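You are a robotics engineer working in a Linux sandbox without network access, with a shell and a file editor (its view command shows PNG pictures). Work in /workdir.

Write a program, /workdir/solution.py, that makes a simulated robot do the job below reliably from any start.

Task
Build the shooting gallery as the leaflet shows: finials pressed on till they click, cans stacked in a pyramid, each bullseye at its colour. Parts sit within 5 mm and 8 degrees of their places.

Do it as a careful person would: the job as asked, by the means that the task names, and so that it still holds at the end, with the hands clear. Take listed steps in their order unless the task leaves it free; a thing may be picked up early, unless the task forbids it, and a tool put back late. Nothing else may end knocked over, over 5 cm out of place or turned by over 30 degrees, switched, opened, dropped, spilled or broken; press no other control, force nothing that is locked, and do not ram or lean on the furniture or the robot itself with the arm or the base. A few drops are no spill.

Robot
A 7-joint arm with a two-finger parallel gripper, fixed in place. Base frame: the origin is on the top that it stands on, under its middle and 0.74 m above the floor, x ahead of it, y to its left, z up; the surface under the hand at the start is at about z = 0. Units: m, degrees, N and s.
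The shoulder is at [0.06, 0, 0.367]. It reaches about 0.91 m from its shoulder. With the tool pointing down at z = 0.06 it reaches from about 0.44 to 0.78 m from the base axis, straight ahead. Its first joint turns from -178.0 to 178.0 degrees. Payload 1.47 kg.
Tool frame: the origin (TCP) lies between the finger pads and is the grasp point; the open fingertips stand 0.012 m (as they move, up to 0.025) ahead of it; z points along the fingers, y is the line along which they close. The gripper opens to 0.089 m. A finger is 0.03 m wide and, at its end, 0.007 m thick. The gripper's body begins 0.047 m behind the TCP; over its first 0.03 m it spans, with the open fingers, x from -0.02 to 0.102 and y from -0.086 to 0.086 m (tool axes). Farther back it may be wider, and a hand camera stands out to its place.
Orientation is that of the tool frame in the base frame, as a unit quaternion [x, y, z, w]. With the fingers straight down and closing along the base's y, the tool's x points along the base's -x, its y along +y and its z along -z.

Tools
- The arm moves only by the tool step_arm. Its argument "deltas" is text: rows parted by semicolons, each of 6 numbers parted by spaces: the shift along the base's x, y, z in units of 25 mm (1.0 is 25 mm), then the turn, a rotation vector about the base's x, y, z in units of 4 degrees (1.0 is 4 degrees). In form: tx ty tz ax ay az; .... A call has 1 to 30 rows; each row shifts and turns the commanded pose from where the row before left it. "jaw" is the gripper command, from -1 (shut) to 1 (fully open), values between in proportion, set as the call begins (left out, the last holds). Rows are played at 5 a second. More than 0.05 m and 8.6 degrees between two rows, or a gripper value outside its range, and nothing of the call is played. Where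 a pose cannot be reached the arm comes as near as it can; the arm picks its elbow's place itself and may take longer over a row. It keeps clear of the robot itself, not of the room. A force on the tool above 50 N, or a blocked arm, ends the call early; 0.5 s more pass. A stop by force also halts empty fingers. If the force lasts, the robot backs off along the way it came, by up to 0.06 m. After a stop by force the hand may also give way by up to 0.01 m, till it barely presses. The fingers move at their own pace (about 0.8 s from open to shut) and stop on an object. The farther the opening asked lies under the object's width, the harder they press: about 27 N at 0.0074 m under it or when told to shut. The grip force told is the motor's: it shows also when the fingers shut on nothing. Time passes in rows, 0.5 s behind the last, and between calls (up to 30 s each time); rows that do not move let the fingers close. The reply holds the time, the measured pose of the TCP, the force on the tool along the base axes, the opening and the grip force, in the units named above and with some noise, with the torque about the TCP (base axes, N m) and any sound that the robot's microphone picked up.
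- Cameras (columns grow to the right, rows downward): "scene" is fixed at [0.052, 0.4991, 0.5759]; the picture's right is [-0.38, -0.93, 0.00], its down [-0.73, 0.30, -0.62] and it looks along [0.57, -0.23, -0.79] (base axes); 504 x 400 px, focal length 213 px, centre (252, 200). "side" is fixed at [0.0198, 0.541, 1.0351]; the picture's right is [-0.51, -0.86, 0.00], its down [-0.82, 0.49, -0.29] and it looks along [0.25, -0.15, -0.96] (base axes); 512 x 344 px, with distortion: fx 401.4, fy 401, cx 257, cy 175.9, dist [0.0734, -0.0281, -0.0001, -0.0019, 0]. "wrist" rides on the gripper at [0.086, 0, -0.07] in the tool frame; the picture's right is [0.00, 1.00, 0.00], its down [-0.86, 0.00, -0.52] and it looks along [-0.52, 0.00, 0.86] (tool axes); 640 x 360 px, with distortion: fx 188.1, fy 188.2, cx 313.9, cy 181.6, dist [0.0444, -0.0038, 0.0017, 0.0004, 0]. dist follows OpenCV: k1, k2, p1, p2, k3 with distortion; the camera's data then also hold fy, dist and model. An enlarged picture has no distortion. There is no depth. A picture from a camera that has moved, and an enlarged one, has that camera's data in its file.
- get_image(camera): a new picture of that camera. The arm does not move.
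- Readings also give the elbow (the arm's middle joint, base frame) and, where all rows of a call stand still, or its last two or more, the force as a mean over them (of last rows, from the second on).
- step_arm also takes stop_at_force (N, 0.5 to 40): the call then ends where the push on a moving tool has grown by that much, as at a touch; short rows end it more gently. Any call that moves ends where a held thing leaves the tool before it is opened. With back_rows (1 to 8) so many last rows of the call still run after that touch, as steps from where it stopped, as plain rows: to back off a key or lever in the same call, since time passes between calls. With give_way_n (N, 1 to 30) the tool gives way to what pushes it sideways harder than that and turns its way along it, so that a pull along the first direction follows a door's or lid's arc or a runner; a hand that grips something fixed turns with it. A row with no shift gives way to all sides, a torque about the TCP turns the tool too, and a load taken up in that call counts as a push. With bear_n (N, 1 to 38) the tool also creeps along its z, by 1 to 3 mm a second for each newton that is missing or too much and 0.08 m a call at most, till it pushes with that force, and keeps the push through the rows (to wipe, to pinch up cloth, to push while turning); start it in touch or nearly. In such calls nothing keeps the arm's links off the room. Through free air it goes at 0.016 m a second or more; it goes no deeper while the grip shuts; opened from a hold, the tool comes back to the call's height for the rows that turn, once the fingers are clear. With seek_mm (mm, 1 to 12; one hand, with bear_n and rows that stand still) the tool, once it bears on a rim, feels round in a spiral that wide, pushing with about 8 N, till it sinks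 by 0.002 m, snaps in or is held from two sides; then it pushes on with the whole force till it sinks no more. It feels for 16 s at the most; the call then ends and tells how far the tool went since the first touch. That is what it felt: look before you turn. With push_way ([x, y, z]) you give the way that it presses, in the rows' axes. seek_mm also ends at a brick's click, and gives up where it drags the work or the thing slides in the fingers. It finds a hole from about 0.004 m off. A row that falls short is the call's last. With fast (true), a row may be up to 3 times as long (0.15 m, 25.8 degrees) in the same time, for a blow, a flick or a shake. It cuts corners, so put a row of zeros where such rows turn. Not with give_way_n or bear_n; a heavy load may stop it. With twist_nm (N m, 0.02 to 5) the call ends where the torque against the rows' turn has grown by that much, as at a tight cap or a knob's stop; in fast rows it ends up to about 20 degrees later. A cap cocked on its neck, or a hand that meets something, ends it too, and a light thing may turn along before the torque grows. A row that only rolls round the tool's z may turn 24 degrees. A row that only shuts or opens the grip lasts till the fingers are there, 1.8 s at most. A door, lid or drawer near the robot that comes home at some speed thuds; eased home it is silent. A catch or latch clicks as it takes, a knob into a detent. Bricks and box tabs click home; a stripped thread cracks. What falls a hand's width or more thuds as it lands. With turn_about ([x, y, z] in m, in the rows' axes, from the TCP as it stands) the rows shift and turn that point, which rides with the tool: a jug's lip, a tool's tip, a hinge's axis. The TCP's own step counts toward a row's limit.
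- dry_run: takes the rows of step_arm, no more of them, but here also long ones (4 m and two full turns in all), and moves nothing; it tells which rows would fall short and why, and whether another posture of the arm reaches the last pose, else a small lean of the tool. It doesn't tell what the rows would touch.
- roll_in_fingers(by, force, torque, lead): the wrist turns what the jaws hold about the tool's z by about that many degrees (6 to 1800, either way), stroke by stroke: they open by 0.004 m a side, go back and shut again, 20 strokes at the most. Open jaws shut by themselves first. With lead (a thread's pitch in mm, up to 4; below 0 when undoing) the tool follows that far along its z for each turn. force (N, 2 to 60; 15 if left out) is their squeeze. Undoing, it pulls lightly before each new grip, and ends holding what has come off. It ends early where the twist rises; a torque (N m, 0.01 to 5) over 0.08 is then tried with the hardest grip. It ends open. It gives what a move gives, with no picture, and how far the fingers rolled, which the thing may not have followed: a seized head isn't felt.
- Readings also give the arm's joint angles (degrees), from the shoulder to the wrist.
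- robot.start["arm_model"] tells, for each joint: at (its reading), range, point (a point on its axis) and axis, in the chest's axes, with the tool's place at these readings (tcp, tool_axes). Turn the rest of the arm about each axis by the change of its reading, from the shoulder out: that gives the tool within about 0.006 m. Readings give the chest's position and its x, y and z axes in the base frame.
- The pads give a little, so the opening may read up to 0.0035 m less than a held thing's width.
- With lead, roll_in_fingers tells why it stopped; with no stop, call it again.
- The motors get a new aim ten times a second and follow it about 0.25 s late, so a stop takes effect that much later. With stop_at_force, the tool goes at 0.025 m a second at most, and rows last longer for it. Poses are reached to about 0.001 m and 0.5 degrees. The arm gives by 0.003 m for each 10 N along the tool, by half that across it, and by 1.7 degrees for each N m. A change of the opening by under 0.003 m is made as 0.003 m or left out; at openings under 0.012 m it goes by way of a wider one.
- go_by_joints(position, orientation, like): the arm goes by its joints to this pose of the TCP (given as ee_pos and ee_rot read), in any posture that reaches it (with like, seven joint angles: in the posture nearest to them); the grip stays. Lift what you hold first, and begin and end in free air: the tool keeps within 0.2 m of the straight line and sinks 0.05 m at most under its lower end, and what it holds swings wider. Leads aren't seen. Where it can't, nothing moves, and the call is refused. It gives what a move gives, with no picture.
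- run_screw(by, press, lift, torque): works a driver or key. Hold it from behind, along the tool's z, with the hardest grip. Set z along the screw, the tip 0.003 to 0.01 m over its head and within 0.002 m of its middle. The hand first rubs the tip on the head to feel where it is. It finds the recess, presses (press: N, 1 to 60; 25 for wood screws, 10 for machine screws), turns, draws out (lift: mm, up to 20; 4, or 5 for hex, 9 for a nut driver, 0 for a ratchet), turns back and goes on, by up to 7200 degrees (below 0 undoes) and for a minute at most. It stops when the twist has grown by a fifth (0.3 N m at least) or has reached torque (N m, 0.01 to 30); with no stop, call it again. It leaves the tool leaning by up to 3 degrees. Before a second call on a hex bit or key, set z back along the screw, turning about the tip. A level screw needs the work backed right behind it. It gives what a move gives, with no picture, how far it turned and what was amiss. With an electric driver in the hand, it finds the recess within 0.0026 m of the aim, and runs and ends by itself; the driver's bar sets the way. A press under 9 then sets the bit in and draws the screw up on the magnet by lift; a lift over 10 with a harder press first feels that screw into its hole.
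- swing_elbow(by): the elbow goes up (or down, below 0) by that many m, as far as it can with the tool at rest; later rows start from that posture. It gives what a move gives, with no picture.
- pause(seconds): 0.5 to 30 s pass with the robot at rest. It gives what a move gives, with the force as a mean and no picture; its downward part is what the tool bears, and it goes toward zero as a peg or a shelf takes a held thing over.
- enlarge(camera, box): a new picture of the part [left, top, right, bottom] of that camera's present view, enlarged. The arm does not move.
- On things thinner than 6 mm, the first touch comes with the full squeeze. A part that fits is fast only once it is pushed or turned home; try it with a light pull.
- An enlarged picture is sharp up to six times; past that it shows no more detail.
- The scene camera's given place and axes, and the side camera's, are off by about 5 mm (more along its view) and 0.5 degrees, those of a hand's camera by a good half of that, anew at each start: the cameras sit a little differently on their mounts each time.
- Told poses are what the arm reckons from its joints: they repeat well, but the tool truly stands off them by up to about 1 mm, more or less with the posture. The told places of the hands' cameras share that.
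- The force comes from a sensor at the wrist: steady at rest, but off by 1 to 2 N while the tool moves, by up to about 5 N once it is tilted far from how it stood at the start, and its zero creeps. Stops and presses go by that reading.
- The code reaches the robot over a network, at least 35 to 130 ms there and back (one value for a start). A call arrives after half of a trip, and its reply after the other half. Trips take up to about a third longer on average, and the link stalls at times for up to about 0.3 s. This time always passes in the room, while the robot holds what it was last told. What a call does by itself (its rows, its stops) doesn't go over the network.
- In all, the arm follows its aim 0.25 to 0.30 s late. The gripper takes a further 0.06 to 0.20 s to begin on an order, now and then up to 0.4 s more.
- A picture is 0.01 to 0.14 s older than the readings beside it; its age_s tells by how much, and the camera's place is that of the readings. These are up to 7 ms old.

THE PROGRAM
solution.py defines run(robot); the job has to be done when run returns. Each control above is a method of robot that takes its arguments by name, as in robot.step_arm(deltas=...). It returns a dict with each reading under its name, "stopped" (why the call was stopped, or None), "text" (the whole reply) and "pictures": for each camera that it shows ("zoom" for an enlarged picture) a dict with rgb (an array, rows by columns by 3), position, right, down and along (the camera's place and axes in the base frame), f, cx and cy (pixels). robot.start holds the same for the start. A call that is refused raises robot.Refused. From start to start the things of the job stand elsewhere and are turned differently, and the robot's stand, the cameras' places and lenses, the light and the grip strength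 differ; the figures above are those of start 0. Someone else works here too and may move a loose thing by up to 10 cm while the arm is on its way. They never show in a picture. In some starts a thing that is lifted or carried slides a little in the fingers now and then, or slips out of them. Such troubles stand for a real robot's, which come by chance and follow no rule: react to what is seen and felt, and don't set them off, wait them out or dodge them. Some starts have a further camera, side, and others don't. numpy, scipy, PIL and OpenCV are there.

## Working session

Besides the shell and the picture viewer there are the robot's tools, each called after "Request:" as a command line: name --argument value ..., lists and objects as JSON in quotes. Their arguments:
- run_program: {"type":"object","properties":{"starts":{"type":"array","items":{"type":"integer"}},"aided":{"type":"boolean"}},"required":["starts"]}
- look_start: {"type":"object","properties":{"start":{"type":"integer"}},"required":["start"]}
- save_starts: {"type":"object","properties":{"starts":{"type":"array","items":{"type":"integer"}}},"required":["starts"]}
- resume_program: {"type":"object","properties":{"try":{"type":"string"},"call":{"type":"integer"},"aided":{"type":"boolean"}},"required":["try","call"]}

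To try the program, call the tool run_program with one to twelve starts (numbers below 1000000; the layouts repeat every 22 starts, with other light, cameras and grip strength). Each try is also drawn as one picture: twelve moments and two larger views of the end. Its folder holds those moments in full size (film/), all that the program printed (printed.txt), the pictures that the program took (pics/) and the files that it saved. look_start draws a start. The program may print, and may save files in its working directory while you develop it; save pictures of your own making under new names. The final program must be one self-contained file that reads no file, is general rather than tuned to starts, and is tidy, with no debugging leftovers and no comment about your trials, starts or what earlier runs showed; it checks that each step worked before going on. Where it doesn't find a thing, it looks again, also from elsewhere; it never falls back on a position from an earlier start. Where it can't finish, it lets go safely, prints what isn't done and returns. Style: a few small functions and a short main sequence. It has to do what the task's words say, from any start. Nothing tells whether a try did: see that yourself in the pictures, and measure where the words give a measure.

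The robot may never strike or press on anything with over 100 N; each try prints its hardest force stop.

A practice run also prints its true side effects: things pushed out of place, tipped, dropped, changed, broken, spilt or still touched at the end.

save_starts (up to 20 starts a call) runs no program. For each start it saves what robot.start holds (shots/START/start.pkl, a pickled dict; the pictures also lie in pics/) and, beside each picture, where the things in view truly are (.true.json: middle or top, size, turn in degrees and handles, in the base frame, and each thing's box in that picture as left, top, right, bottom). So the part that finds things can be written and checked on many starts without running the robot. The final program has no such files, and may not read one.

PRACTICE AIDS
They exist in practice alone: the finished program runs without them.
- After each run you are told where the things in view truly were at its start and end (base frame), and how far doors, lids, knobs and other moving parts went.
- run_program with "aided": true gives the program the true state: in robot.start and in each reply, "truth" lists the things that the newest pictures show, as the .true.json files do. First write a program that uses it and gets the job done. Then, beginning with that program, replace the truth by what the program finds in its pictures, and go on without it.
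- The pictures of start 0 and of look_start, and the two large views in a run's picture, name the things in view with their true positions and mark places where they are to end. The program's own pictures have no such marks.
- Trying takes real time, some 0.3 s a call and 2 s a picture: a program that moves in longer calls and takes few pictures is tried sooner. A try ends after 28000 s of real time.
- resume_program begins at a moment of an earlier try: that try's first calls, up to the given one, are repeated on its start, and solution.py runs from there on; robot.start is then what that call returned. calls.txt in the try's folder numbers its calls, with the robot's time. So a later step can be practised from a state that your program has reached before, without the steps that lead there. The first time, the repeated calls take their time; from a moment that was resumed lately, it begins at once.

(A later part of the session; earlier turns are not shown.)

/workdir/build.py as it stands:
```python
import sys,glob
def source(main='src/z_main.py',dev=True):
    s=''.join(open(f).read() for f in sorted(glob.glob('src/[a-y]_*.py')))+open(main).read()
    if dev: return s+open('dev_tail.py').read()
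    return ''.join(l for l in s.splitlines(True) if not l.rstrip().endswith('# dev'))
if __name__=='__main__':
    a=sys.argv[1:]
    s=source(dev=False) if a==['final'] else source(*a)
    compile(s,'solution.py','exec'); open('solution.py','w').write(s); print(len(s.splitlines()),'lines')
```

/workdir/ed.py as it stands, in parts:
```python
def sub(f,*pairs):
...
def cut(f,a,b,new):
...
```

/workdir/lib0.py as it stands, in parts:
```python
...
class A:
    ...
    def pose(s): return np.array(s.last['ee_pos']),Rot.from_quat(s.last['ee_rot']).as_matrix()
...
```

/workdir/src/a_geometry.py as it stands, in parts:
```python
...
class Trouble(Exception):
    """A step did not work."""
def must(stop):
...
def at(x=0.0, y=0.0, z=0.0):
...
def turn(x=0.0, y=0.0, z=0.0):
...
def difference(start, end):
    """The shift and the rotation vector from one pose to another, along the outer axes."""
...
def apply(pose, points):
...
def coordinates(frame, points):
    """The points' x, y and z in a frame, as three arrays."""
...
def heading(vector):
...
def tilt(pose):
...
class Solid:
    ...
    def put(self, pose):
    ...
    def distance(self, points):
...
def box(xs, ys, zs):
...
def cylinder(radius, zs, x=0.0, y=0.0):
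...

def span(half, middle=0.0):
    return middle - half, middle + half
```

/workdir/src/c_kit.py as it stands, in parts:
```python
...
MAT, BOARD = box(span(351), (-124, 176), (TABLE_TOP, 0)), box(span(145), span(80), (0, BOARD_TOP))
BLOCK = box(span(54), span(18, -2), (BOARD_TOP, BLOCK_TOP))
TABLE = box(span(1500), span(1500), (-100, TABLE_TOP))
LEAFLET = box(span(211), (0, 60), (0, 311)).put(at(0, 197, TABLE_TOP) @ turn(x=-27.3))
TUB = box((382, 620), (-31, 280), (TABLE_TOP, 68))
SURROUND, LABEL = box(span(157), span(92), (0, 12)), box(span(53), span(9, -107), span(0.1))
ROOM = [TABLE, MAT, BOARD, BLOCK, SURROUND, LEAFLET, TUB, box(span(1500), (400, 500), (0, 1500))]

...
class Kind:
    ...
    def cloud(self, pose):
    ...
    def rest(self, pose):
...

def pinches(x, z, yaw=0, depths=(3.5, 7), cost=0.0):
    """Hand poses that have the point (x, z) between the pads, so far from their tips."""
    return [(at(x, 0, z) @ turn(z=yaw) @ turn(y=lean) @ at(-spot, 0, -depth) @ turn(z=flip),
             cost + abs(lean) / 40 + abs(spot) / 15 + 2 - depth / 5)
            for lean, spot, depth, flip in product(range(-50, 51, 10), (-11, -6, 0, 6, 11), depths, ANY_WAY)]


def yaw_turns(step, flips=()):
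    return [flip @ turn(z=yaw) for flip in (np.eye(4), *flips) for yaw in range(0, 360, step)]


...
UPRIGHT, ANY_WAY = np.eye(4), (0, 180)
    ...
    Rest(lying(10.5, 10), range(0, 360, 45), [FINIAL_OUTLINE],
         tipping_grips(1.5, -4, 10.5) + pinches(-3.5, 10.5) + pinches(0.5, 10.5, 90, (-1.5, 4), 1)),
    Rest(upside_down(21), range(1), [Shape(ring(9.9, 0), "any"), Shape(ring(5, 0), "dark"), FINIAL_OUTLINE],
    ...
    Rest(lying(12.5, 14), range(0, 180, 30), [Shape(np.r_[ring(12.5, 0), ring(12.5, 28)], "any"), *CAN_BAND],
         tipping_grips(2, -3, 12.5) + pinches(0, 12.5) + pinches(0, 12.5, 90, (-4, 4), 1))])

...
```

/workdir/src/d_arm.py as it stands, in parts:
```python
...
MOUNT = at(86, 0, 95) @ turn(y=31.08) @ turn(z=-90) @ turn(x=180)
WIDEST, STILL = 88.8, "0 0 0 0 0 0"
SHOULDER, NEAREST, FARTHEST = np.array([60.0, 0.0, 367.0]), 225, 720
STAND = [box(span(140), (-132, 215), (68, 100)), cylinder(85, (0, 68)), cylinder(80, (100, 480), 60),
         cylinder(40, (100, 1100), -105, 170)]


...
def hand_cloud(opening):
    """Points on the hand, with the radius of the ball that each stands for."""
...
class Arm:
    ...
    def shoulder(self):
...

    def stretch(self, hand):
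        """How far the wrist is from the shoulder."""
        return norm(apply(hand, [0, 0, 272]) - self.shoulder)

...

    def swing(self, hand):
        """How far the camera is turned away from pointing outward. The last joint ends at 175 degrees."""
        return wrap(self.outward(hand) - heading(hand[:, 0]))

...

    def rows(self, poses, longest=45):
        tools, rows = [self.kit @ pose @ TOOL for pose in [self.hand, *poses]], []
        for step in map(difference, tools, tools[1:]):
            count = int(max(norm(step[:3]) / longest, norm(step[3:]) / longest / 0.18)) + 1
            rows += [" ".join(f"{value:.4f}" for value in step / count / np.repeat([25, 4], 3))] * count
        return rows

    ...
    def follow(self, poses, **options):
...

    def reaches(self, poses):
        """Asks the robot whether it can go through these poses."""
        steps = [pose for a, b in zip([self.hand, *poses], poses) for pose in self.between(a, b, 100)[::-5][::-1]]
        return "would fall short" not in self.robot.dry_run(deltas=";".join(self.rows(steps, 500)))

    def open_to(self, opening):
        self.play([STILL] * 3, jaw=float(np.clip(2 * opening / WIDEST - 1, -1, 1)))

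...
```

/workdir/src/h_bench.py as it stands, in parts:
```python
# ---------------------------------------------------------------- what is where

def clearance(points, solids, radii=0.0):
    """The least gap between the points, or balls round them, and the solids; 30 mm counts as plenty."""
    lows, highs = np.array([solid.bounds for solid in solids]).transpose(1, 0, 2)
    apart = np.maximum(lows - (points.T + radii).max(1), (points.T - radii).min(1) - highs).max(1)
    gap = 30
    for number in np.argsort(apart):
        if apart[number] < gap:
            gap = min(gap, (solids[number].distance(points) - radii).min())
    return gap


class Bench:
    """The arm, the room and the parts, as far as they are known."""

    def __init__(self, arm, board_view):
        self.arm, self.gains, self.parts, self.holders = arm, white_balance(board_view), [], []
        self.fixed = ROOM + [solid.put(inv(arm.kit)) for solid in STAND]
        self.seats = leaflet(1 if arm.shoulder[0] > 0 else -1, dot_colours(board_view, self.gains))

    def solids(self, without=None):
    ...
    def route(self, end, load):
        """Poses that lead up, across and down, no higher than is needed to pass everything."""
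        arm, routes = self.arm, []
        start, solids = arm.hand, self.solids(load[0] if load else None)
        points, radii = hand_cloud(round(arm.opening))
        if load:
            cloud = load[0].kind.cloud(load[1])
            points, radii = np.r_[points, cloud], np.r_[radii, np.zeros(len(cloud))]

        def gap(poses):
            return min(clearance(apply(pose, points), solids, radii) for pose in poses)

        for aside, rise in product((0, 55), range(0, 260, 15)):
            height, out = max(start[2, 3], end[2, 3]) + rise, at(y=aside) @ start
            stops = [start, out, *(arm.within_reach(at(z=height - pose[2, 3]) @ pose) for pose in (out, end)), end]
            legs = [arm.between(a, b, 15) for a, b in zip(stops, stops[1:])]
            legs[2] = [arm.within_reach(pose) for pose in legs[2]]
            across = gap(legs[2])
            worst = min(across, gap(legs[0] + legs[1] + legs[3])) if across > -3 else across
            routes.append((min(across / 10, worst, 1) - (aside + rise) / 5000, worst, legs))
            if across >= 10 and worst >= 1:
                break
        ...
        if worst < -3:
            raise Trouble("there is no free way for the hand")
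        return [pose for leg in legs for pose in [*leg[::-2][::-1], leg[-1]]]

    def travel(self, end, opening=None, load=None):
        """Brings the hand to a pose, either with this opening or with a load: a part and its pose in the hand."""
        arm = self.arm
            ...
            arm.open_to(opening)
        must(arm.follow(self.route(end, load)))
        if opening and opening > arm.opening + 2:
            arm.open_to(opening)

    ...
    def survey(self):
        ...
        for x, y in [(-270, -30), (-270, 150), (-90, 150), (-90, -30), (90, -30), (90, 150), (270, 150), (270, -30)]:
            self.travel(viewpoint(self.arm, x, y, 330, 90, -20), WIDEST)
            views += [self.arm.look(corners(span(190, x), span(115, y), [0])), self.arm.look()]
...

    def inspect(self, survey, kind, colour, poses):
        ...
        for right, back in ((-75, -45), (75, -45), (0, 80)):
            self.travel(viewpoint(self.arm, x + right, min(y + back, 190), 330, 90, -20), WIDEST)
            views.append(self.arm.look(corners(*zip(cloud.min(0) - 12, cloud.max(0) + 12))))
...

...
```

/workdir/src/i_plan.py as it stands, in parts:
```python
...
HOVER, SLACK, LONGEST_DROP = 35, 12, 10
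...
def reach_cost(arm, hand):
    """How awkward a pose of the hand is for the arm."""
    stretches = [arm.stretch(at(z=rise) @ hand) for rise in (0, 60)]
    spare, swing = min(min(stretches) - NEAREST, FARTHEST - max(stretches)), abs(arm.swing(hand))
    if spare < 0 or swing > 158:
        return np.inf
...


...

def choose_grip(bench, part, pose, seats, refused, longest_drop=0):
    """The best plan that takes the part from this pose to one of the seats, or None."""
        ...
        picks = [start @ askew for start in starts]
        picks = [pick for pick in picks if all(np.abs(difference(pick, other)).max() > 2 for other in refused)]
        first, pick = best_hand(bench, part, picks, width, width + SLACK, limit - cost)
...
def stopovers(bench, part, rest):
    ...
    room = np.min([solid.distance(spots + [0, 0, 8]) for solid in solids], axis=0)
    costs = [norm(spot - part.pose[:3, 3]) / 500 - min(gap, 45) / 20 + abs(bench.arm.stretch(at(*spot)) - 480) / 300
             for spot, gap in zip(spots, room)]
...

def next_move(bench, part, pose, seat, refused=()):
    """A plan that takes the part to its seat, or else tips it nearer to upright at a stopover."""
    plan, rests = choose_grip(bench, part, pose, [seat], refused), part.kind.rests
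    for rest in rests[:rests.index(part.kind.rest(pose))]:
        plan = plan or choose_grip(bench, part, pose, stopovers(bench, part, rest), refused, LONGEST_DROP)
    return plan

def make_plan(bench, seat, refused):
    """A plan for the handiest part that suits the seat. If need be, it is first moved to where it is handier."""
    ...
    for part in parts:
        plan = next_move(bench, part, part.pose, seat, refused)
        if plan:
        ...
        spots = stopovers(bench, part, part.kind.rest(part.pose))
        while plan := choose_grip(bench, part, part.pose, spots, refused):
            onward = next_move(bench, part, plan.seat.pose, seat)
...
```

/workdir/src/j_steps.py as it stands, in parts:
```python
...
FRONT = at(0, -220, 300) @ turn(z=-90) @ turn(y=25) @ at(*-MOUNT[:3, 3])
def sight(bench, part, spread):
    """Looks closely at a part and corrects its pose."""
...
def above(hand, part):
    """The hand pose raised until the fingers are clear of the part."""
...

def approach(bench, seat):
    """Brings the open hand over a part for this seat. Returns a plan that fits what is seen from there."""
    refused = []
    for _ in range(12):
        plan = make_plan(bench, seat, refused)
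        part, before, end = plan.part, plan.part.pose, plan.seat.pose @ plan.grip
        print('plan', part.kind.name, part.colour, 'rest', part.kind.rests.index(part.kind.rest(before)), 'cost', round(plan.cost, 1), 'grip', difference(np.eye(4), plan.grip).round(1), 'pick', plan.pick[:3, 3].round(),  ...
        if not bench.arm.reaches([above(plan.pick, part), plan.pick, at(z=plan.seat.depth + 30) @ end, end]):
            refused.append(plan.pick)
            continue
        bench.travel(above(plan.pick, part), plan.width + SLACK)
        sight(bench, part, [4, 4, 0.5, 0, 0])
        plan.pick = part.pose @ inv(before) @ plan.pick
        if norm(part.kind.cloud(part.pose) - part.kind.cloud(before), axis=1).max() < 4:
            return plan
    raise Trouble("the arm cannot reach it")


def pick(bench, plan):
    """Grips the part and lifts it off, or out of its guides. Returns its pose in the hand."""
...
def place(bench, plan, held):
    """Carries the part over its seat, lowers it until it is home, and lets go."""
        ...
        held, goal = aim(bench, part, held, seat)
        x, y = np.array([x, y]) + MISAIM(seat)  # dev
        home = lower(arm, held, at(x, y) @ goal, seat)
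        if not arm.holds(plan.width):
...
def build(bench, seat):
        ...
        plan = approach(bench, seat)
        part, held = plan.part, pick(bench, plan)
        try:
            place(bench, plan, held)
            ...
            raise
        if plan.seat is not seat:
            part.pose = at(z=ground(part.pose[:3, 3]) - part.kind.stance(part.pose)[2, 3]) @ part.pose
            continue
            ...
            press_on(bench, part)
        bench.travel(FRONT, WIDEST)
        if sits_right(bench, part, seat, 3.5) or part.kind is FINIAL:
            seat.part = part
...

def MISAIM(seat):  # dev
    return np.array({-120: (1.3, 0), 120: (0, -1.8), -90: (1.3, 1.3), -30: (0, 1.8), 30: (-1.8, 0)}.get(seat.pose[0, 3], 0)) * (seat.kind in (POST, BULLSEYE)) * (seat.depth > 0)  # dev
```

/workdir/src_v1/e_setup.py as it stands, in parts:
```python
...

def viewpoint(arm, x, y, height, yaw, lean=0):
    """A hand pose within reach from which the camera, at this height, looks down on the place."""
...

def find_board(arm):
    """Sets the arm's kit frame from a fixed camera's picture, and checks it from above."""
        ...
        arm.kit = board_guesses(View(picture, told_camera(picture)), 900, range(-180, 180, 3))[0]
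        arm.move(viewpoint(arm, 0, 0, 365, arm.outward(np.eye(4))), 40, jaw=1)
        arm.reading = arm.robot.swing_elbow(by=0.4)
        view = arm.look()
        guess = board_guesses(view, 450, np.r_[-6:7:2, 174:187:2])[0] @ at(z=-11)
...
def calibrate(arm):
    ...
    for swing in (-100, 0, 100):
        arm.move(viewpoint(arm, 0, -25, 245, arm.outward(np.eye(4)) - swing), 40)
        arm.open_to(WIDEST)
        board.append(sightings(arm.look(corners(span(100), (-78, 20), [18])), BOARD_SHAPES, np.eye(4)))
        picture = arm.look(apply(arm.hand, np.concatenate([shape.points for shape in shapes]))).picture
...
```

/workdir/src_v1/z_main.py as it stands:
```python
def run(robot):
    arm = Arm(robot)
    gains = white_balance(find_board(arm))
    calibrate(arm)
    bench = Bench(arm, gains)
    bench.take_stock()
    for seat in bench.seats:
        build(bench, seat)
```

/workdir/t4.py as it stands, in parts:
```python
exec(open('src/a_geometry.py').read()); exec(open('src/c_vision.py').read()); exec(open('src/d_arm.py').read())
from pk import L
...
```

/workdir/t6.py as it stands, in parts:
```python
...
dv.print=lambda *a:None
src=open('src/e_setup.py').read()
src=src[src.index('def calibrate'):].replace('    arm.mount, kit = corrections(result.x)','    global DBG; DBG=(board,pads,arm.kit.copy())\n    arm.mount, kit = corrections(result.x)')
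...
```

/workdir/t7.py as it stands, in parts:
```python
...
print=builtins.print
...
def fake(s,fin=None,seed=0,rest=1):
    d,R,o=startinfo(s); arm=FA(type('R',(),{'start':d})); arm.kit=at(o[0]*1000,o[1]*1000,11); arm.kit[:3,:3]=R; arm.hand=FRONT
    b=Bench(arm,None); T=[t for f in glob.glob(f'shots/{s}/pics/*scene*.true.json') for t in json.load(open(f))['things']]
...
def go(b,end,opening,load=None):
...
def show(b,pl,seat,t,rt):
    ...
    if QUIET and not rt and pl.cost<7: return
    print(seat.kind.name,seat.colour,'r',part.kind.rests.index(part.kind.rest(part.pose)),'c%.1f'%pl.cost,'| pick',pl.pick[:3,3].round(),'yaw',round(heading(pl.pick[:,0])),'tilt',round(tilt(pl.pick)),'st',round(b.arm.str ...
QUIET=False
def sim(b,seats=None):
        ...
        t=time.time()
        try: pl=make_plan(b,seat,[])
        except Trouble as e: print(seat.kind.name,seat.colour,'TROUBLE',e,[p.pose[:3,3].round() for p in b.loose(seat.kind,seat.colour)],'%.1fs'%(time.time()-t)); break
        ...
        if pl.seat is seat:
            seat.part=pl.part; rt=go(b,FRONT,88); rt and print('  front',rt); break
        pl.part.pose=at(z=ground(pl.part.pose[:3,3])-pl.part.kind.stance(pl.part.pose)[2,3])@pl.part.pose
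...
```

View /workdir/v/a.png

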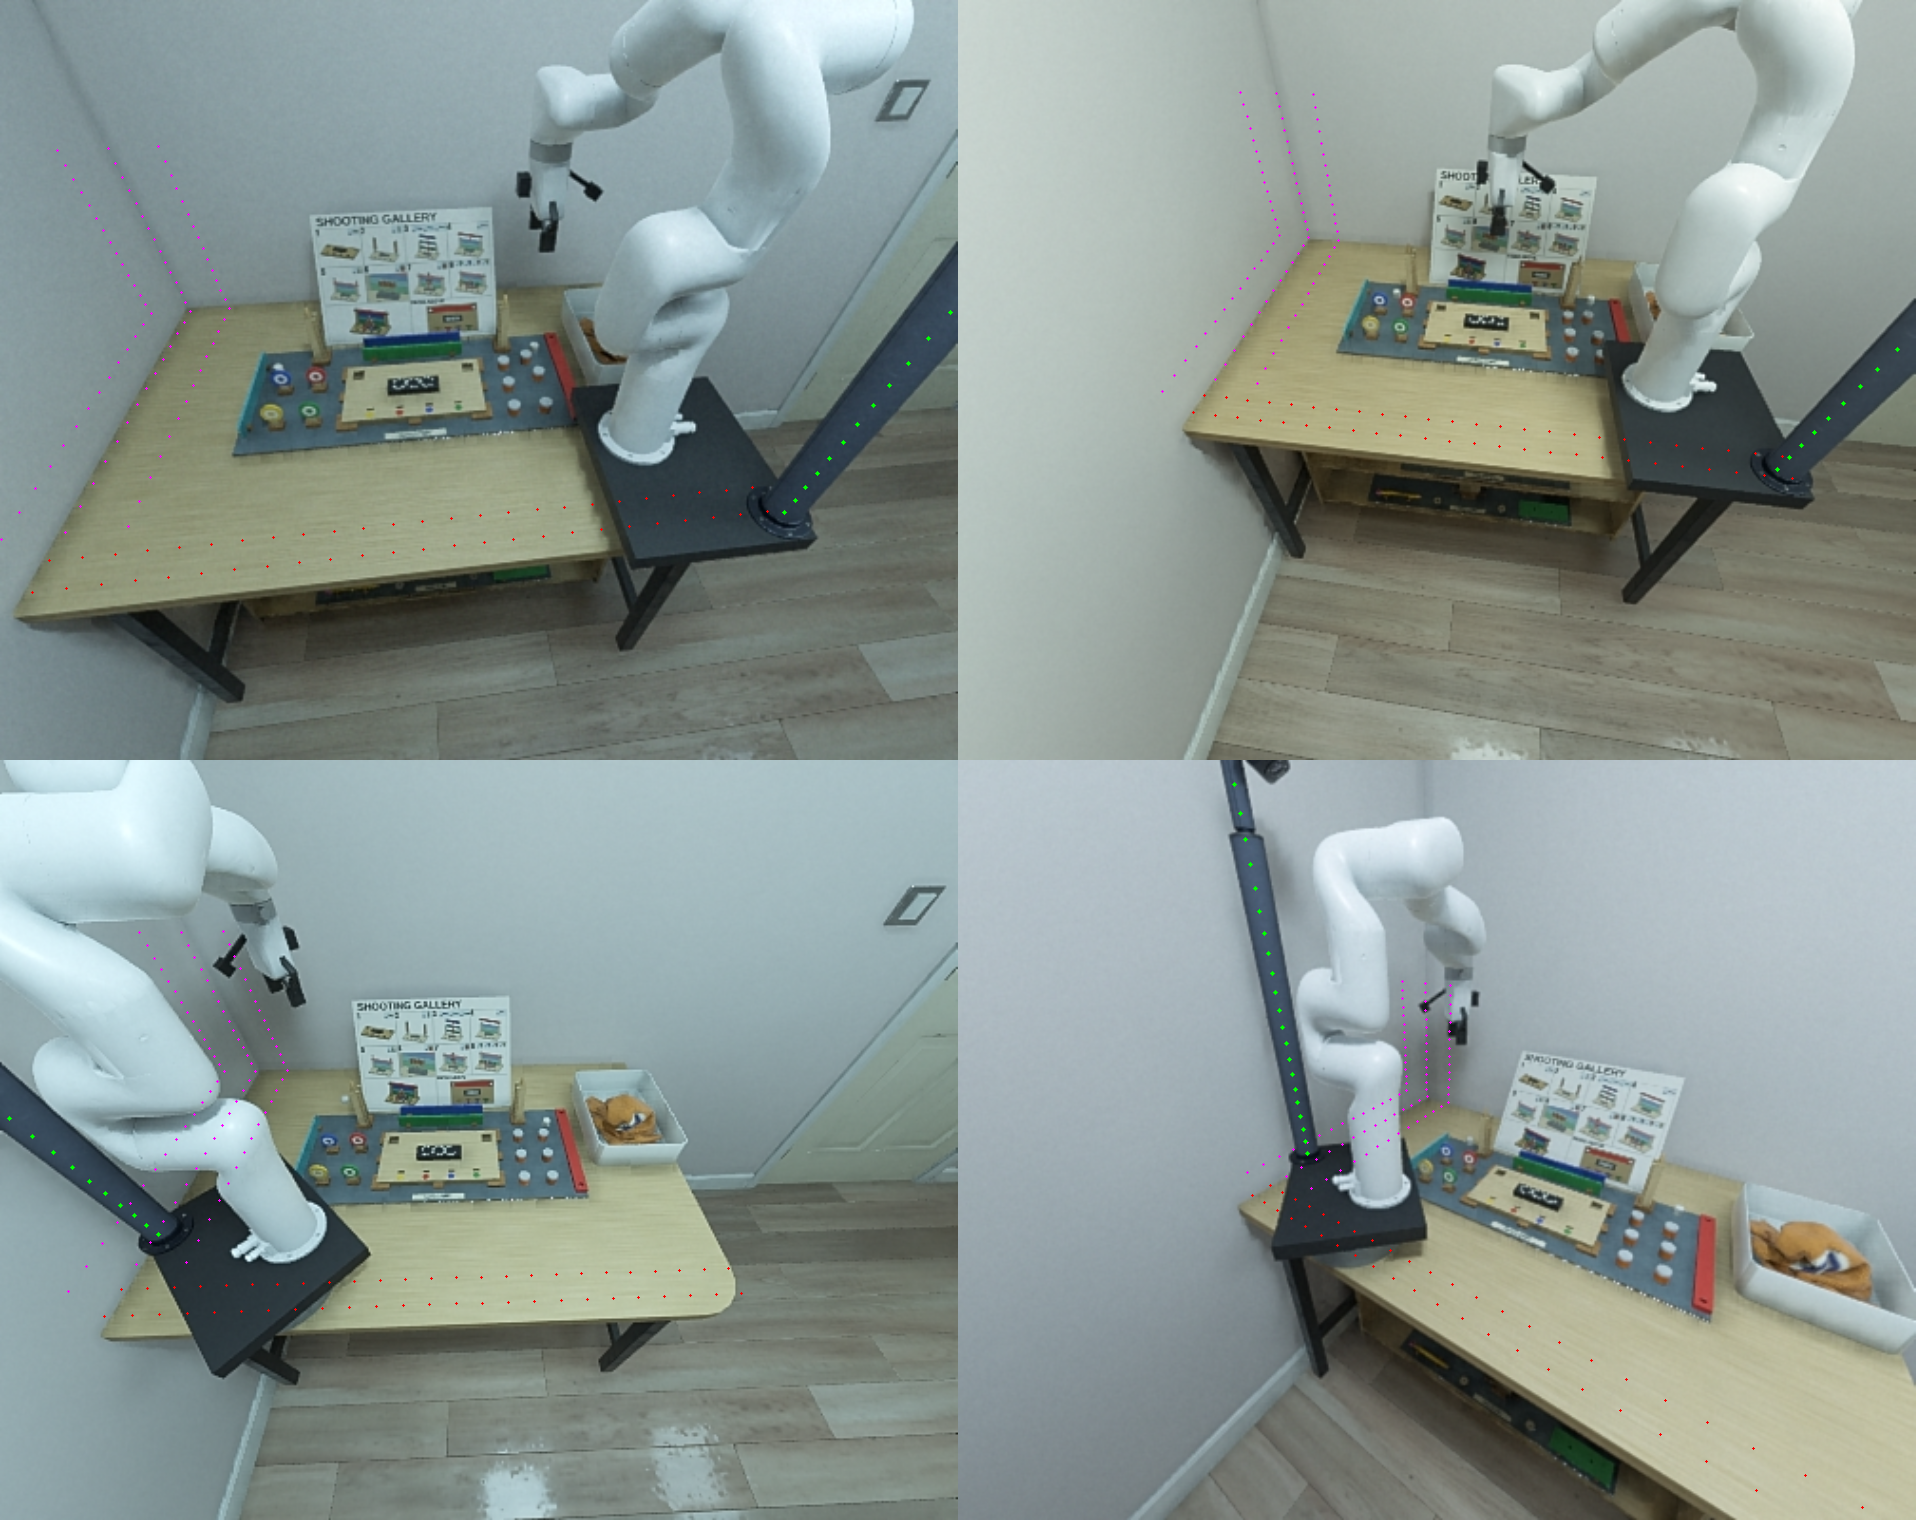

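```bash
cd /workdir; cat > t.py <<'EOF'
from ed import *
sub('c_kit.py','''ROOM = [TABLE, MAT, BOARD, BLOCK, SURROUND, LEAFLET, TUB, box(span(1500), (400, 500), (0, 1500))]''',
'''WALLS = [box(span(1500), (400, 500), (0, 1500)), box((-700, -590), span(1500), (0, 1500))]
ROOM = [TABLE, MAT, BOARD, BLOCK, SURROUND, LEAFLET, TUB, *WALLS]''')
cut('c_kit.py','def pinches(','def yaw_turns(','''def pinches(x, z, depths=(3.5, 7), rolls=(0,), yaw=0, cost=0.0):
    """Hand poses that have the point (x, z) between the pads, so far from their tips."""
    return [(at(x, 0, z) @ turn(x=roll) @ turn(z=yaw) @ turn(y=lean) @ at(-spot, 0, -depth) @ turn(z=flip),
             cost + abs(lean) / 40 + abs(roll) / 10 + abs(spot) / 15 + 2 - depth / 5)
            for roll, lean, spot, depth, flip in product(rolls, range(-60, 61, 10), (-11, -6, 0, 6, 11), depths, ANY_WAY)]


''')
sub('c_kit.py','''pinches(-3.5, 10.5) + pinches(0.5, 10.5, 90, (-1.5, 4), 1)),''','''pinches(-3.5, 10.5, rolls=(0, -10, 10))
         + pinches(0.5, 10.5, (-1.5, 4), yaw=90, cost=1)),''','pinches(0, 12.5, 90, (-4, 4), 1))])','pinches(0, 12.5, (-4, 4), yaw=90, cost=1))])')
sub('d_arm.py','''SHOULDER, NEAREST, FARTHEST = np.array([60.0, 0.0, 367.0]), 225, 720
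STAND = [box(span(140), (-132, 215), (68, 100)), cylinder(85, (0, 68)), cylinder(80, (100, 480), 60),
         cylinder(40, (100, 1100), -105, 170)]
''','''SHOULDER, UPPER_ARM, FOREARM, NEAREST, FARTHEST = np.array([60.0, 0.0, 367.0]), 298, 351, 155, 644
MAST = cylinder(40, (100, 1100), -105, 170)
STAND = [box(span(140), (-132, 215), (68, 100)), cylinder(85, (0, 68)), cylinder(80, (100, 480), 60), MAST]
''')
cut('d_arm.py','    def stretch(','    def swing(','''    def reach(self, hand):
        """The way from the shoulder to the middle of the wrist, which lies beside the hand's axis."""
        x, y, _ = coordinates(hand, self.shoulder)
        return apply(hand, [76 * x / np.hypot(x, y), 76 * y / np.hypot(x, y), 272]) - self.shoulder

    def spare(self, hand):
        """How far the arm is from being stretched, from being folded, and from having its elbow at the mast."""
        x, y, z = self.reach(hand)
        length, level = norm([x, y, z]), np.hypot(x, y)
        cosine = (UPPER_ARM ** 2 + length ** 2 - FOREARM ** 2) / (2 * UPPER_ARM * length)
        rise = np.arctan2(z, level) + np.arccos(np.clip(cosine, -1, 1))
        elbow = self.shoulder + UPPER_ARM * np.array([x / level * np.cos(rise), y / level * np.cos(rise), np.sin(rise)])
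        return min(FARTHEST - length, length - NEAREST, MAST.distance(apply(self.kit, elbow)) - 95)

    def within_reach(self, hand, margin=0):
        """The pose, shifted toward or away from the shoulder if it is too far or too near."""
        way = turn(z=self.outward(hand))[:3, 0]
        poses = (at(*shift * way) @ hand for shift in sorted(range(-400, 400, 4), key=abs))
        return next((pose for pose in poses if self.spare(pose) >= margin), hand)

    def outward(self, hand):
        return heading(apply(hand, [0, 0, 272]) - self.shoulder)

''')
cut('d_arm.py','    def reaches(','    def open_to(','''    def raise_elbow(self):
        """The elbow drifts sideways as the arm moves. Brings it back on top, in small steps, with the hand at rest."""
        for _ in range(12):
            joints = np.array(self.reading["joint angles"])
            step = np.clip(joints[2], -25, 25)
            if abs(step) < 12:
                return
            joints[[0, 2]] += step, -step
            try:
                self.reading = self.robot.go_by_joints(
                    position=list(self.reading["ee_pos"]), orientation=list(self.reading["ee_rot"]), like=joints.tolist())
            except self.robot.Refused:
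                return
            print('elbow', joints.round(), np.round(self.reading["joint angles"]), self.reading['t'])  # dev
            if abs(self.reading["joint angles"][2]) > abs(joints[2] + step) - 2:
                return

    def reaches(self, hand):
        """Asks the robot whether it can go straight to this pose."""
        return "would fall short" not in self.robot.dry_run(deltas=";".join(self.rows([hand])))

''')
sub('d_arm.py','def rows(self, poses, longest=45):','def rows(self, poses):','norm(step[:3]) / longest, norm(step[3:]) / longest / 0.18','norm(step[:3]) / 45, norm(step[3:]) / 8')
cut('e_setup.py','def viewpoint(','def find_board(','''def viewpoint(arm, x, y, height, yaws, lean=0):
    """A hand pose from which the camera, at this height, looks down on the place.

    The first of the headings is preferred, unless the arm would then have to keep far off.
    """
    solids, options = ROOM + [solid.put(inv(arm.kit)) for solid in STAND], []
    for yaw in yaws:
        wanted = at(x, y, height) @ turn(z=yaw) @ at(height * np.tan(np.radians(13 + lean / 2))) @ turn(y=lean)
        hand = arm.within_reach(wanted @ at(*-MOUNT[:3, 3]), 25)
        points, radii = hand_cloud(round(WIDEST))
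        awkward = abs(arm.swing(hand)) > 150 or clearance(apply(hand, points), solids, radii) < 20
        options.append((1000 * awkward + 80 * (yaw != yaws[0]) + norm(apply(hand, MOUNT[:3, 3]) - wanted[:3, 3]), hand))
    return min(options, key=lambda option: option[0])[1]


''')
sub('e_setup.py','365, arm.outward(np.eye(4)))','365, [arm.outward(np.eye(4))])','245, arm.outward(np.eye(4)) - swing)','245, [arm.outward(np.eye(4)) - swing])',
'''        arm.reading = arm.robot.swing_elbow(by=0.4)
''','''        arm.raise_elbow()
''','''        arm.open_to(WIDEST)
        board.append''','''        arm.raise_elbow()
        arm.open_to(WIDEST)
        board.append''')
s=open('src/h_bench.py').read(); i=s.index('def clearance'); j=s.index('class Bench'); cl=s[i:j]; open('src/h_bench.py','w').write(s[:i]+s[j:])
sub('a_geometry.py','def span(',cl+'def span(')
sub('h_bench.py','''"""Poses that lead up, across and down, no higher than is needed to pass everything."""''','''"""Legs that lead up, across and down, no higher than is needed to pass everything."""''',
'''        return [pose for leg in legs for pose in [*leg[::-2][::-1], leg[-1]]]
''','''        return [[*leg[::-2][::-1], leg[-1]] for leg in legs]
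''','''        must(arm.follow(self.route(end, load)))
''','''        out, up, across, down = self.route(end, load)
        poses = out + up
        for stage in np.array_split(across, len(across) // 14 + 1):
            must(arm.follow([*poses, *stage]))
            arm.raise_elbow()
            poses = []
        must(arm.follow(down))
''','viewpoint(self.arm, x, y, 330, 90, -20)','viewpoint(self.arm, x, y, 330, HEADINGS, -20)','min(y + back, 190), 330, 90, -20)','min(y + back, 190), 330, HEADINGS, -20)',
'''what is where

''','''what is where

HEADINGS = (90, -90, 45, 135, 0, 180, -45, -135)


''','''        self.fixed = ROOM''','''        self.failed_picks = []
        self.fixed = ROOM''')
sub('i_plan.py','''    stretches = [arm.stretch(at(z=rise) @ hand) for rise in (0, 60)]
    spare, swing = min(min(stretches) - NEAREST, FARTHEST - max(stretches)), abs(arm.swing(hand))
''','''    spare, swing = min(arm.spare(at(z=rise) @ hand) for rise in (0, 60)), abs(arm.swing(hand))
''','abs(bench.arm.stretch(at(*spot)) - 480)','abs(norm(bench.arm.reach(at(*spot))) - 410)',
'def choose_grip(bench, part, pose, seats, refused, longest_drop=0)','def choose_grip(bench, part, pose, seats, longest_drop=0)',
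'np.abs(difference(pick, other)).max() > 2 for other in refused)]','np.abs(difference(pick, other)).max() > 4 for other in bench.failed_picks)]',
'def next_move(bench, part, pose, seat, refused=()):','def next_move(bench, part, pose, seat):','[seat], refused), part','[seat]), part',', refused, LONGEST_DROP)',', LONGEST_DROP)',
'def make_plan(bench, seat, refused):','def make_plan(bench, seat):','part.pose, seat, refused)','part.pose, seat)','spots, refused)','spots)')
cut('j_steps.py','def approach(','def pick(','''def approach(bench, seat):
    """Brings the open hand over a part for this seat. Returns a plan that fits what is seen from there."""
    for _ in range(12):
        plan = make_plan(bench, seat)
        part, before = plan.part, plan.part.pose
        print('plan', part.kind.name, part.colour, 'rest', part.kind.rests.index(part.kind.rest(before)), 'cost', round(plan.cost, 1), 'grip', difference(np.eye(4), plan.grip).round(1), 'pick', plan.pick[:3, 3].round(), 'yaw', round(heading(plan.pick[:, 0])), 'tilt', round(tilt(plan.pick)), 'roll', round(np.degrees(plan.pick[2, 1])), round(bench.arm.spare(plan.pick)), 'seat' if plan.seat is seat else plan.seat.pose[:3, 3])  # dev
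        bench.travel(above(plan.pick, part), plan.width + SLACK)
        sight(bench, part, [4, 4, 0.5, 0, 0])
        plan.pick = part.pose @ inv(before) @ plan.pick
        if not bench.arm.reaches(plan.pick):
            bench.failed_picks.append(plan.pick)
        elif norm(part.kind.cloud(part.pose) - part.kind.cloud(before), axis=1).max() < 4:
            return plan
    raise Trouble("the arm cannot reach it")


''')
sub('j_steps.py','''        part, held = plan.part, pick(bench, plan)
''','''        bench.failed_picks.append(plan.pick)
        part, held = plan.part, pick(bench, plan)
''','''        if plan.seat is not seat:
            part.pose =''','''        bench.failed_picks.pop()
        if plan.seat is not seat:
            part.pose =''','''        bench.travel(FRONT, WIDEST)
        if sits''','''        bench.travel(bench.arm.within_reach(FRONT, 25), WIDEST)
        if sits''','''        bench.travel(FRONT, WIDEST)
    for''','''        bench.travel(bench.arm.within_reach(FRONT, 25), WIDEST)
    for''')
s=open('src/j_steps.py').read(); i=s.index('def MISAIM'); s=s[:i].replace('''        x, y = np.array([x, y]) + MISAIM(seat)  # dev\n''',''); open('src/j_steps.py','w').write(s)
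s=open('t7.py').read().replace("b.arm.stretch(pl.pick)","b.arm.spare(pl.pick)").replace("make_plan(b,seat,[])","make_plan(b,seat)").replace("arm.hand=FRONT","arm.hand=arm.within_reach(FRONT,25)").replace("go(b,FRONT,88)","go(b,b.arm.within_reach(FRONT,25),88)"); open('t7.py','w').write(s)
EOF
python3 t.py; time python3 t13.py; cat > t.py <<'EOF'
from t7 import *
for s in (0,1,2,5,7,8,10):
    b=fake(s); a=b.arm; out=[]
    for x, y in [(-270, -30), (-270, 150), (-90, 150), (-90, -30), (90, -30), (90, 150), (270, 150), (270, -30)]:
        h=viewpoint(a,x,y,330,HEADINGS,-20); c=apply(h,MOUNT[:3,3]); out.append('%d:(%d,%d)'%(heading(h[:,0]),c[0]-x,c[1]-y)+go(b,h,88))
    print(s,a.shoulder.round(),*out,'front',a.within_reach(FRONT,25)[:2,3].round())
EOF
python3 t.py
```

```text
start 8
finial white r 1 c3.0 | pick [-277.  198.    1.] yaw 94 tilt 40 st 22 gap 16.1 | place [-190. -175.   -0.] yaw 180 tilt 40 gap 30 2.6s 
finial white r 1 c4.1 | pick [-198. -175.   -2.] yaw 180 tilt 30 st 14 gap 30 | place [-120. -175.   -4.] yaw 170 tilt 60 gap 30 0.8s 
finial white r 0 c0.8 | pick [-120. -175.   -5.] yaw 170 tilt 0 st 204 gap 30 | place seat yaw 150 tilt 0 gap 6.1 0.9s 
finial white r 1 c4.6 | pick [225. 196.   4.] yaw 94 tilt 40 st 141 gap 3.1 | place [-110. -175.   -0.] yaw 180 tilt 40 gap 30 2.9s 
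finial white r 1 c3.4 | pick [-115. -175.    0.] yaw 180 tilt 40 st 49 gap 30 | place [-120. -175.   -2.] yaw 170 tilt 50 gap 30 1.0s 
finial white r 0 c0.8 | pick [-120. -175.   -5.] yaw 170 tilt 0 st 204 gap 30 | place seat yaw 130 tilt 0 gap 6.1 0.9s 
start 4
finial white r 1 c8.3 | pick [-348.  251.    7.] yaw 87 tilt 61 st 2 gap 5.5 | place [-230. -175.   -0.] yaw 180 tilt 60 gap 30 2.8s 
finial white r 1 c3.2 | pick [-226. -175.    1.] yaw 180 tilt 45 st 229 gap 30 | place [  20. -175.   -3.] yaw 170 tilt 45 gap 26.7 1.1s 
finial white r 0 c0.8 | pick [  20. -175.   -5.] yaw 170 tilt 0 st 106 gap 30 | place seat yaw 150 tilt 0 gap 6.1 0.8s 
start 5
finial white r 1 c3.0 | pick [306. 239.  -4.] yaw 81 tilt 20 st 27 gap 12.5 | place [ 280. -165.   -0.] yaw 0 tilt 0 gap 30 2.7s 
finial white r 1 c3.3 | pick [ 280. -169.    1.] yaw -90 tilt 45 st 141 gap 30 | place [ 220. -175.   -3.] yaw 10 tilt 45 gap 30 1.5s 
finial white r 0 c0.8 | pick [ 220. -175.   -5.] yaw 10 tilt 0 st 222 gap 30 | place seat yaw 70 tilt 0 gap 6.1 0.9s 
start 9
finial white r 1 c3.3 | pick [-258.  238.    1.] yaw 23 tilt 45 st 133 gap 27.3 | place [ 120. -175.   -3.] yaw 10 tilt 45 gap 22.5 1.8s 
finial white r 0 c0.8 | pick [ 120. -175.   -5.] yaw 10 tilt 0 st 171 gap 30 | place seat yaw 70 tilt 0 gap 6.1 1.0s 
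start 13
finial white r 1 c5.3 | pick [-357.  211.    4.] yaw -163 tilt 41 st 11 gap 9.4 | place [-250. -175.   -0.] yaw 180 tilt 40 gap 30 2.7s 
finial white r 1 c4.0 | pick [-258. -175.   -2.] yaw 180 tilt 30 st 16 gap 30 | place [-260. -175.   -4.] yaw 170 tilt 60 gap 30 0.9s 
finial white r 0 c0.8 | pick [-260. -175.   -5.] yaw 170 tilt 0 st 155 gap 30 | place seat yaw 140 tilt 0 gap 6.1 1.0s 
0 [ 395. -227.  356.] 89:(0,17) 89:(26,7) 89:(0,17) 89:(0,17) 89:(0,17) 89:(0,17) 89:(0,17) 45:(12,12) front [  -0. -102.]
1 [ 335. -237.  356.] 89:(0,17) 89:(0,17) 89:(0,17) 89:(0,17) 89:(-22,24) 89:(0,17) 89:(0,17) -135:(-12,-12) front [  -0. -102.]
2 [ 235. -287.  356.] 89:(0,17) 89:(0,17) 89:(0,17) 89:(0,17) 0:(17,0) 89:(0,17) 89:(0,17) -45:(12,-12) front [-42. -89.]
5 [-263. -245.  356.] 180:(-17,0) 89:(0,17) 89:(0,17) 180:(-17,0) 89:(0,17) 89:(0,17) 89:(0,17) 89:(0,17) front [ 48. -97.]
7 [ 385. -237.  356.] 89:(0,17) 89:(18,9) 89:(0,17) 89:(0,17) 89:(0,17) 89:(0,17) 89:(0,17) 0:(17,0) front [  -0. -102.]
8 [ 352. -245.  356.] 89:(0,17) 89:(0,17) 89:(0,17) 89:(0,17) 89:(0,17) 89:(0,17) 89:(0,17) 0:(17,0) front [  -0. -102.]
10 [ 285. -287.  356.] 89:(0,17) 89:(0,17) 89:(0,17) 89:(0,17) 89:(-42,46) 89:(0,17) 89:(0,17) -135:(-12,-12) front [  -0. -102.]
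real	0m27.088s
user	0m27.012s
sys	0m0.112s
```

```bash
cd /workdir; python3 build.py
```

```text
1580 lines
```

Request:
run_program --starts '[4,5,13,2]'

```text
start 4: the program ran to its end; ended at 889 s after 510 calls; force stops 0; side effects: none; picture: runs/015_start4/film.png
truly, at the start (base frame, m): grooved post middle [0.605, -0.373, 0.086], turned -180.0 degrees; grooved post middle [0.185, -0.373, 0.086], turned 0.0 degrees; green back slat middle [0.395, -0.36, 0.029], turned 180.0 degrees; teal back slat middle [0.73, -0.263, 0.029], turned -90.0 degrees; blue back slat middle [0.395, -0.4, 0.029], turned 180.0 degrees; red roof beam middle [0.06, -0.263, 0.017], turned -90.0 degrees; yellow bullseye middle [0.67, -0.173, 0.043], turned 180.0 degrees; red bullseye middle [0.598, -0.273, 0.043], turned 180.0 degrees; blue bullseye middle [0.67, -0.273, 0.043], turned 180.0 degrees; green bullseye middle [0.598, -0.173, 0.043], turned 180.0 degrees; orange toy can middle [0.18, -0.318, 0.025], turned 58.0 degrees; orange toy can middle [0.121, -0.348, 0.025], turned -93.0 degrees; orange toy can middle [0.192, -0.228, 0.025], turned 180.0 degrees; orange toy can middle [0.126, -0.228, 0.025], turned 180.0 degrees; orange toy can middle [0.192, -0.158, 0.025], turned 180.0 degrees; orange toy can middle [0.126, -0.158, 0.025], turned 180.0 degrees
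truly, at the end (base frame, m): grooved post middle [0.515, -0.292, 0.089], turned -180.0 degrees; grooved post middle [0.275, -0.292, 0.089], turned 0.0 degrees; green back slat middle [0.395, -0.292, 0.047], turned -180.0 degrees; teal back slat middle [0.394, -0.292, 0.083], turned 0.0 degrees; blue back slat middle [0.394, -0.292, 0.119], turned -180.0 degrees; red roof beam middle [0.396, -0.293, 0.145], turned 0.0 degrees; yellow bullseye middle [0.67, -0.173, 0.043], turned 180.0 degrees; red bullseye middle [0.598, -0.273, 0.043], turned 180.0 degrees; blue bullseye middle [0.67, -0.273, 0.043], turned 180.0 degrees; green bullseye middle [0.598, -0.173, 0.043], turned 180.0 degrees; orange toy can middle [0.18, -0.318, 0.025], turned 58.0 degrees; orange toy can middle [0.121, -0.348, 0.025], turned -94.0 degrees; orange toy can middle [0.192, -0.228, 0.025], turned 180.0 degrees; orange toy can middle [0.126, -0.228, 0.025], turned 180.0 degrees; orange toy can middle [0.192, -0.158, 0.025], turned 180.0 degrees; orange toy can middle [0.126, -0.158, 0.025], turned 180.0 degrees
[257] Trouble with the white finial: there is no way to grip it
[304] Trouble with the white finial: there is no way to grip it
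[365] Trouble with the white finial: there is no way to grip it
[408] Trouble with the white finial: there is no way to grip it
[509] Trouble with the white finial: there is no way to grip it
[510] Not done: white finial, orange can, orange can, orange can, orange can, orange can, orange can, yellow bullseye, red bullseye, blue bullseye, green bullseye
calls 510 pictures 138 real s 551

start 5: the program ran to its end; ended at 1189 s after 619 calls; force stops 0; side effects: none; picture: runs/015_start5/film.png
truly, at the start (base frame, m): grooved post middle [0.366, 0.232, 0.086], turned -45.0 degrees; grooved post middle [0.663, -0.065, 0.086], turned 135.0 degrees; green back slat middle [0.506, 0.074, 0.029], turned -45.0 degrees; teal back slat middle [0.2, 0.243, 0.029], turned 45.0 degrees; blue back slat middle [0.534, 0.103, 0.029], turned -45.0 degrees; red roof beam middle [0.674, -0.231, 0.017], turned 45.0 degrees; yellow bullseye middle [0.179, 0.136, 0.043], turned -45.0 degrees; red bullseye middle [0.301, 0.156, 0.043], turned -45.0 degrees; blue bullseye middle [0.25, 0.207, 0.043], turned -45.0 degrees; green bullseye middle [0.23, 0.086, 0.043], turned -45.0 degrees; orange toy can middle [0.605, -0.113, 0.025], turned -45.0 degrees; orange toy can middle [0.68, -0.163, 0.025], turned -4.0 degrees; orange toy can middle [0.556, -0.163, 0.025], turned -45.0 degrees; orange toy can middle [0.618, -0.209, 0.025], turned 122.0 degrees; orange toy can middle [0.506, -0.212, 0.025], turned -45.0 degrees; orange toy can middle [0.553, -0.259, 0.025], turned -45.0 degrees
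truly, at the end (base frame, m): grooved post middle [0.372, 0.111, 0.089], turned -45.0 degrees; grooved post middle [0.543, -0.059, 0.089], turned 135.0 degrees; green back slat middle [0.458, 0.026, 0.047], turned -45.0 degrees; teal back slat middle [0.458, 0.026, 0.083], turned -45.0 degrees; blue back slat middle [0.458, 0.026, 0.119], turned -45.0 degrees; red roof beam middle [0.457, 0.026, 0.145], turned -45.0 degrees; yellow bullseye middle [0.318, 0.014, 0.046], turned 135.0 degrees; red bullseye middle [0.361, -0.028, 0.046], turned -44.0 degrees; blue bullseye middle [0.404, -0.07, 0.046], turned 136.0 degrees; green bullseye middle [0.446, -0.113, 0.046], turned -45.0 degrees; orange toy can middle [0.419, -0.012, 0.061], turned -36.0 degrees; orange toy can middle [0.417, -0.014, 0.117], turned 56.0 degrees; orange toy can middle [0.397, 0.007, 0.061], turned 15.0 degrees; orange toy can middle [0.429, -0.024, 0.089], turned -8.0 degrees; orange toy can middle [0.439, -0.034, 0.061], turned -155.0 degrees; orange toy can middle [0.407, -0.003, 0.089], turned 26.0 degrees
[619] The shooting gallery is built.
calls 619 pictures 101 real s 568

start 13: the program ran to its end; ended at 1343 s after 803 calls; force stops 0; side effects: none; picture: runs/015_start13/film.png
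truly, at the start (base frame, m): grooved post middle [0.555, -0.423, 0.086], turned -180.0 degrees; grooved post middle [0.135, -0.423, 0.086], turned 0.0 degrees; green back slat middle [0.345, -0.41, 0.029], turned -180.0 degrees; teal back slat middle [0.68, -0.313, 0.029], turned -90.0 degrees; blue back slat middle [0.345, -0.45, 0.029], turned -180.0 degrees; red roof beam middle [0.01, -0.313, 0.017], turned -90.0 degrees; yellow bullseye middle [0.62, -0.223, 0.043], turned -180.0 degrees; red bullseye middle [0.548, -0.323, 0.043], turned -180.0 degrees; blue bullseye middle [0.62, -0.323, 0.043], turned -180.0 degrees; green bullseye middle [0.548, -0.223, 0.043], turned -180.0 degrees; orange toy can middle [0.142, -0.348, 0.025], turned -180.0 degrees; orange toy can middle [0.056, -0.323, 0.025], turned -67.0 degrees; orange toy can middle [0.156, -0.253, 0.025], turned -54.0 degrees; orange toy can middle [0.076, -0.278, 0.025], turned -180.0 degrees; orange toy can middle [0.142, -0.208, 0.025], turned -180.0 degrees; orange toy can middle [0.076, -0.208, 0.025], turned -180.0 degrees
truly, at the end (base frame, m): grooved post middle [0.465, -0.342, 0.089], turned -180.0 degrees; grooved post middle [0.225, -0.342, 0.089], turned 0.0 degrees; green back slat middle [0.345, -0.342, 0.047], turned -180.0 degrees; teal back slat middle [0.345, -0.341, 0.083], turned 0.0 degrees; blue back slat middle [0.345, -0.342, 0.119], turned 180.0 degrees; red roof beam middle [0.344, -0.342, 0.145], turned 0.0 degrees; yellow bullseye middle [0.62, -0.223, 0.043], turned 180.0 degrees; red bullseye middle [0.548, -0.323, 0.043], turned 180.0 degrees; blue bullseye middle [0.62, -0.323, 0.043], turned 180.0 degrees; green bullseye middle [0.548, -0.223, 0.043],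 turned 180.0 degrees; orange toy can middle [0.142, -0.348, 0.025], turned 180.0 degrees; orange toy can middle [0.056, -0.323, 0.025], turned -67.0 degrees; orange toy can middle [0.156, -0.253, 0.025], turned -54.0 degrees; orange toy can middle [0.076, -0.278, 0.025], turned 180.0 degrees; orange toy can middle [0.142, -0.208, 0.025], turned 180.0 degrees; orange toy can middle [0.076, -0.208, 0.025], turned 180.0 degrees
[344] Trouble with the white finial: it does not go in
[479] Trouble with the white finial: it is not where it should be
[585] Trouble with the white finial: none was found
[721] Trouble with the white finial: it is not where it should be
[802] Trouble with the white finial: none was found
[803] Not done: white finial, orange can, orange can, orange can, orange can, orange can, orange can, yellow bullseye, red bullseye, blue bullseye, green bullseye
calls 803 pictures 183 real s 761

start 2: the program ran to its end; ended at 1107 s after 563 calls; force stops 0; side effects: none; picture: runs/015_start2/film.png
truly, at the start (base frame, m): grooved post middle [0.505, -0.423, 0.086], turned -180.0 degrees; grooved post middle [0.085, -0.423, 0.086], turned 0.0 degrees; green back slat middle [0.295, -0.41, 0.029], turned 180.0 degrees; teal back slat middle [0.63, -0.313, 0.029], turned -90.0 degrees; blue back slat middle [0.295, -0.45, 0.029], turned 180.0 degrees; red roof beam middle [-0.04, -0.313, 0.017], turned -90.0 degrees; yellow bullseye middle [0.57, -0.223, 0.043], turned 180.0 degrees; red bullseye middle [0.498, -0.323, 0.043], turned 180.0 degrees; blue bullseye middle [0.57, -0.323, 0.043], turned 180.0 degrees; green bullseye middle [0.498, -0.223, 0.043], turned 180.0 degrees; orange toy can middle [0.143, -0.4, 0.025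], turned -147.0 degrees; orange toy can middle [0.031, -0.319, 0.025], turned -101.0 degrees; orange toy can middle [0.092, -0.278, 0.025], turned 180.0 degrees; orange toy can middle [0.026, -0.278, 0.025], turned 180.0 degrees; orange toy can middle [0.092, -0.208, 0.025], turned 180.0 degrees; orange toy can middle [0.026, -0.208, 0.025], turned 180.0 degrees
truly, at the end (base frame, m): grooved post middle [0.415, -0.342, 0.089], turned -180.0 degrees; grooved post middle [0.175, -0.342, 0.089], turned 0.0 degrees; green back slat middle [0.295, -0.342, 0.047], turned -180.0 degrees; teal back slat middle [0.294, -0.342, 0.083], turned 0.0 degrees; blue back slat middle [0.294, -0.342, 0.119], turned -180.0 degrees; red roof beam middle [0.295, -0.341, 0.145], turned 0.0 degrees; yellow bullseye middle [0.384, -0.236, 0.046], turned -180.0 degrees; red bullseye middle [0.325, -0.235, 0.046], turned 180.0 degrees; blue bullseye middle [0.265, -0.236, 0.046], turned -180.0 degrees; green bullseye middle [0.204, -0.236, 0.046], turned 179.0 degrees; orange toy can middle [0.265, -0.286, 0.061], turned 22.0 degrees; orange toy can middle [0.28, -0.286, 0.089], turned -111.0 degrees; orange toy can middle [0.293, -0.287, 0.061], turned -30.0 degrees; orange toy can middle [0.308, -0.287, 0.089], turned -50.0 degrees; orange toy can middle [0.322, -0.286, 0.061], turned -50.0 degrees; orange toy can middle [0.295, -0.285, 0.117], turned -169.0 degrees
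[563] The shooting gallery is built.
calls 563 pictures 97 real s 560
```

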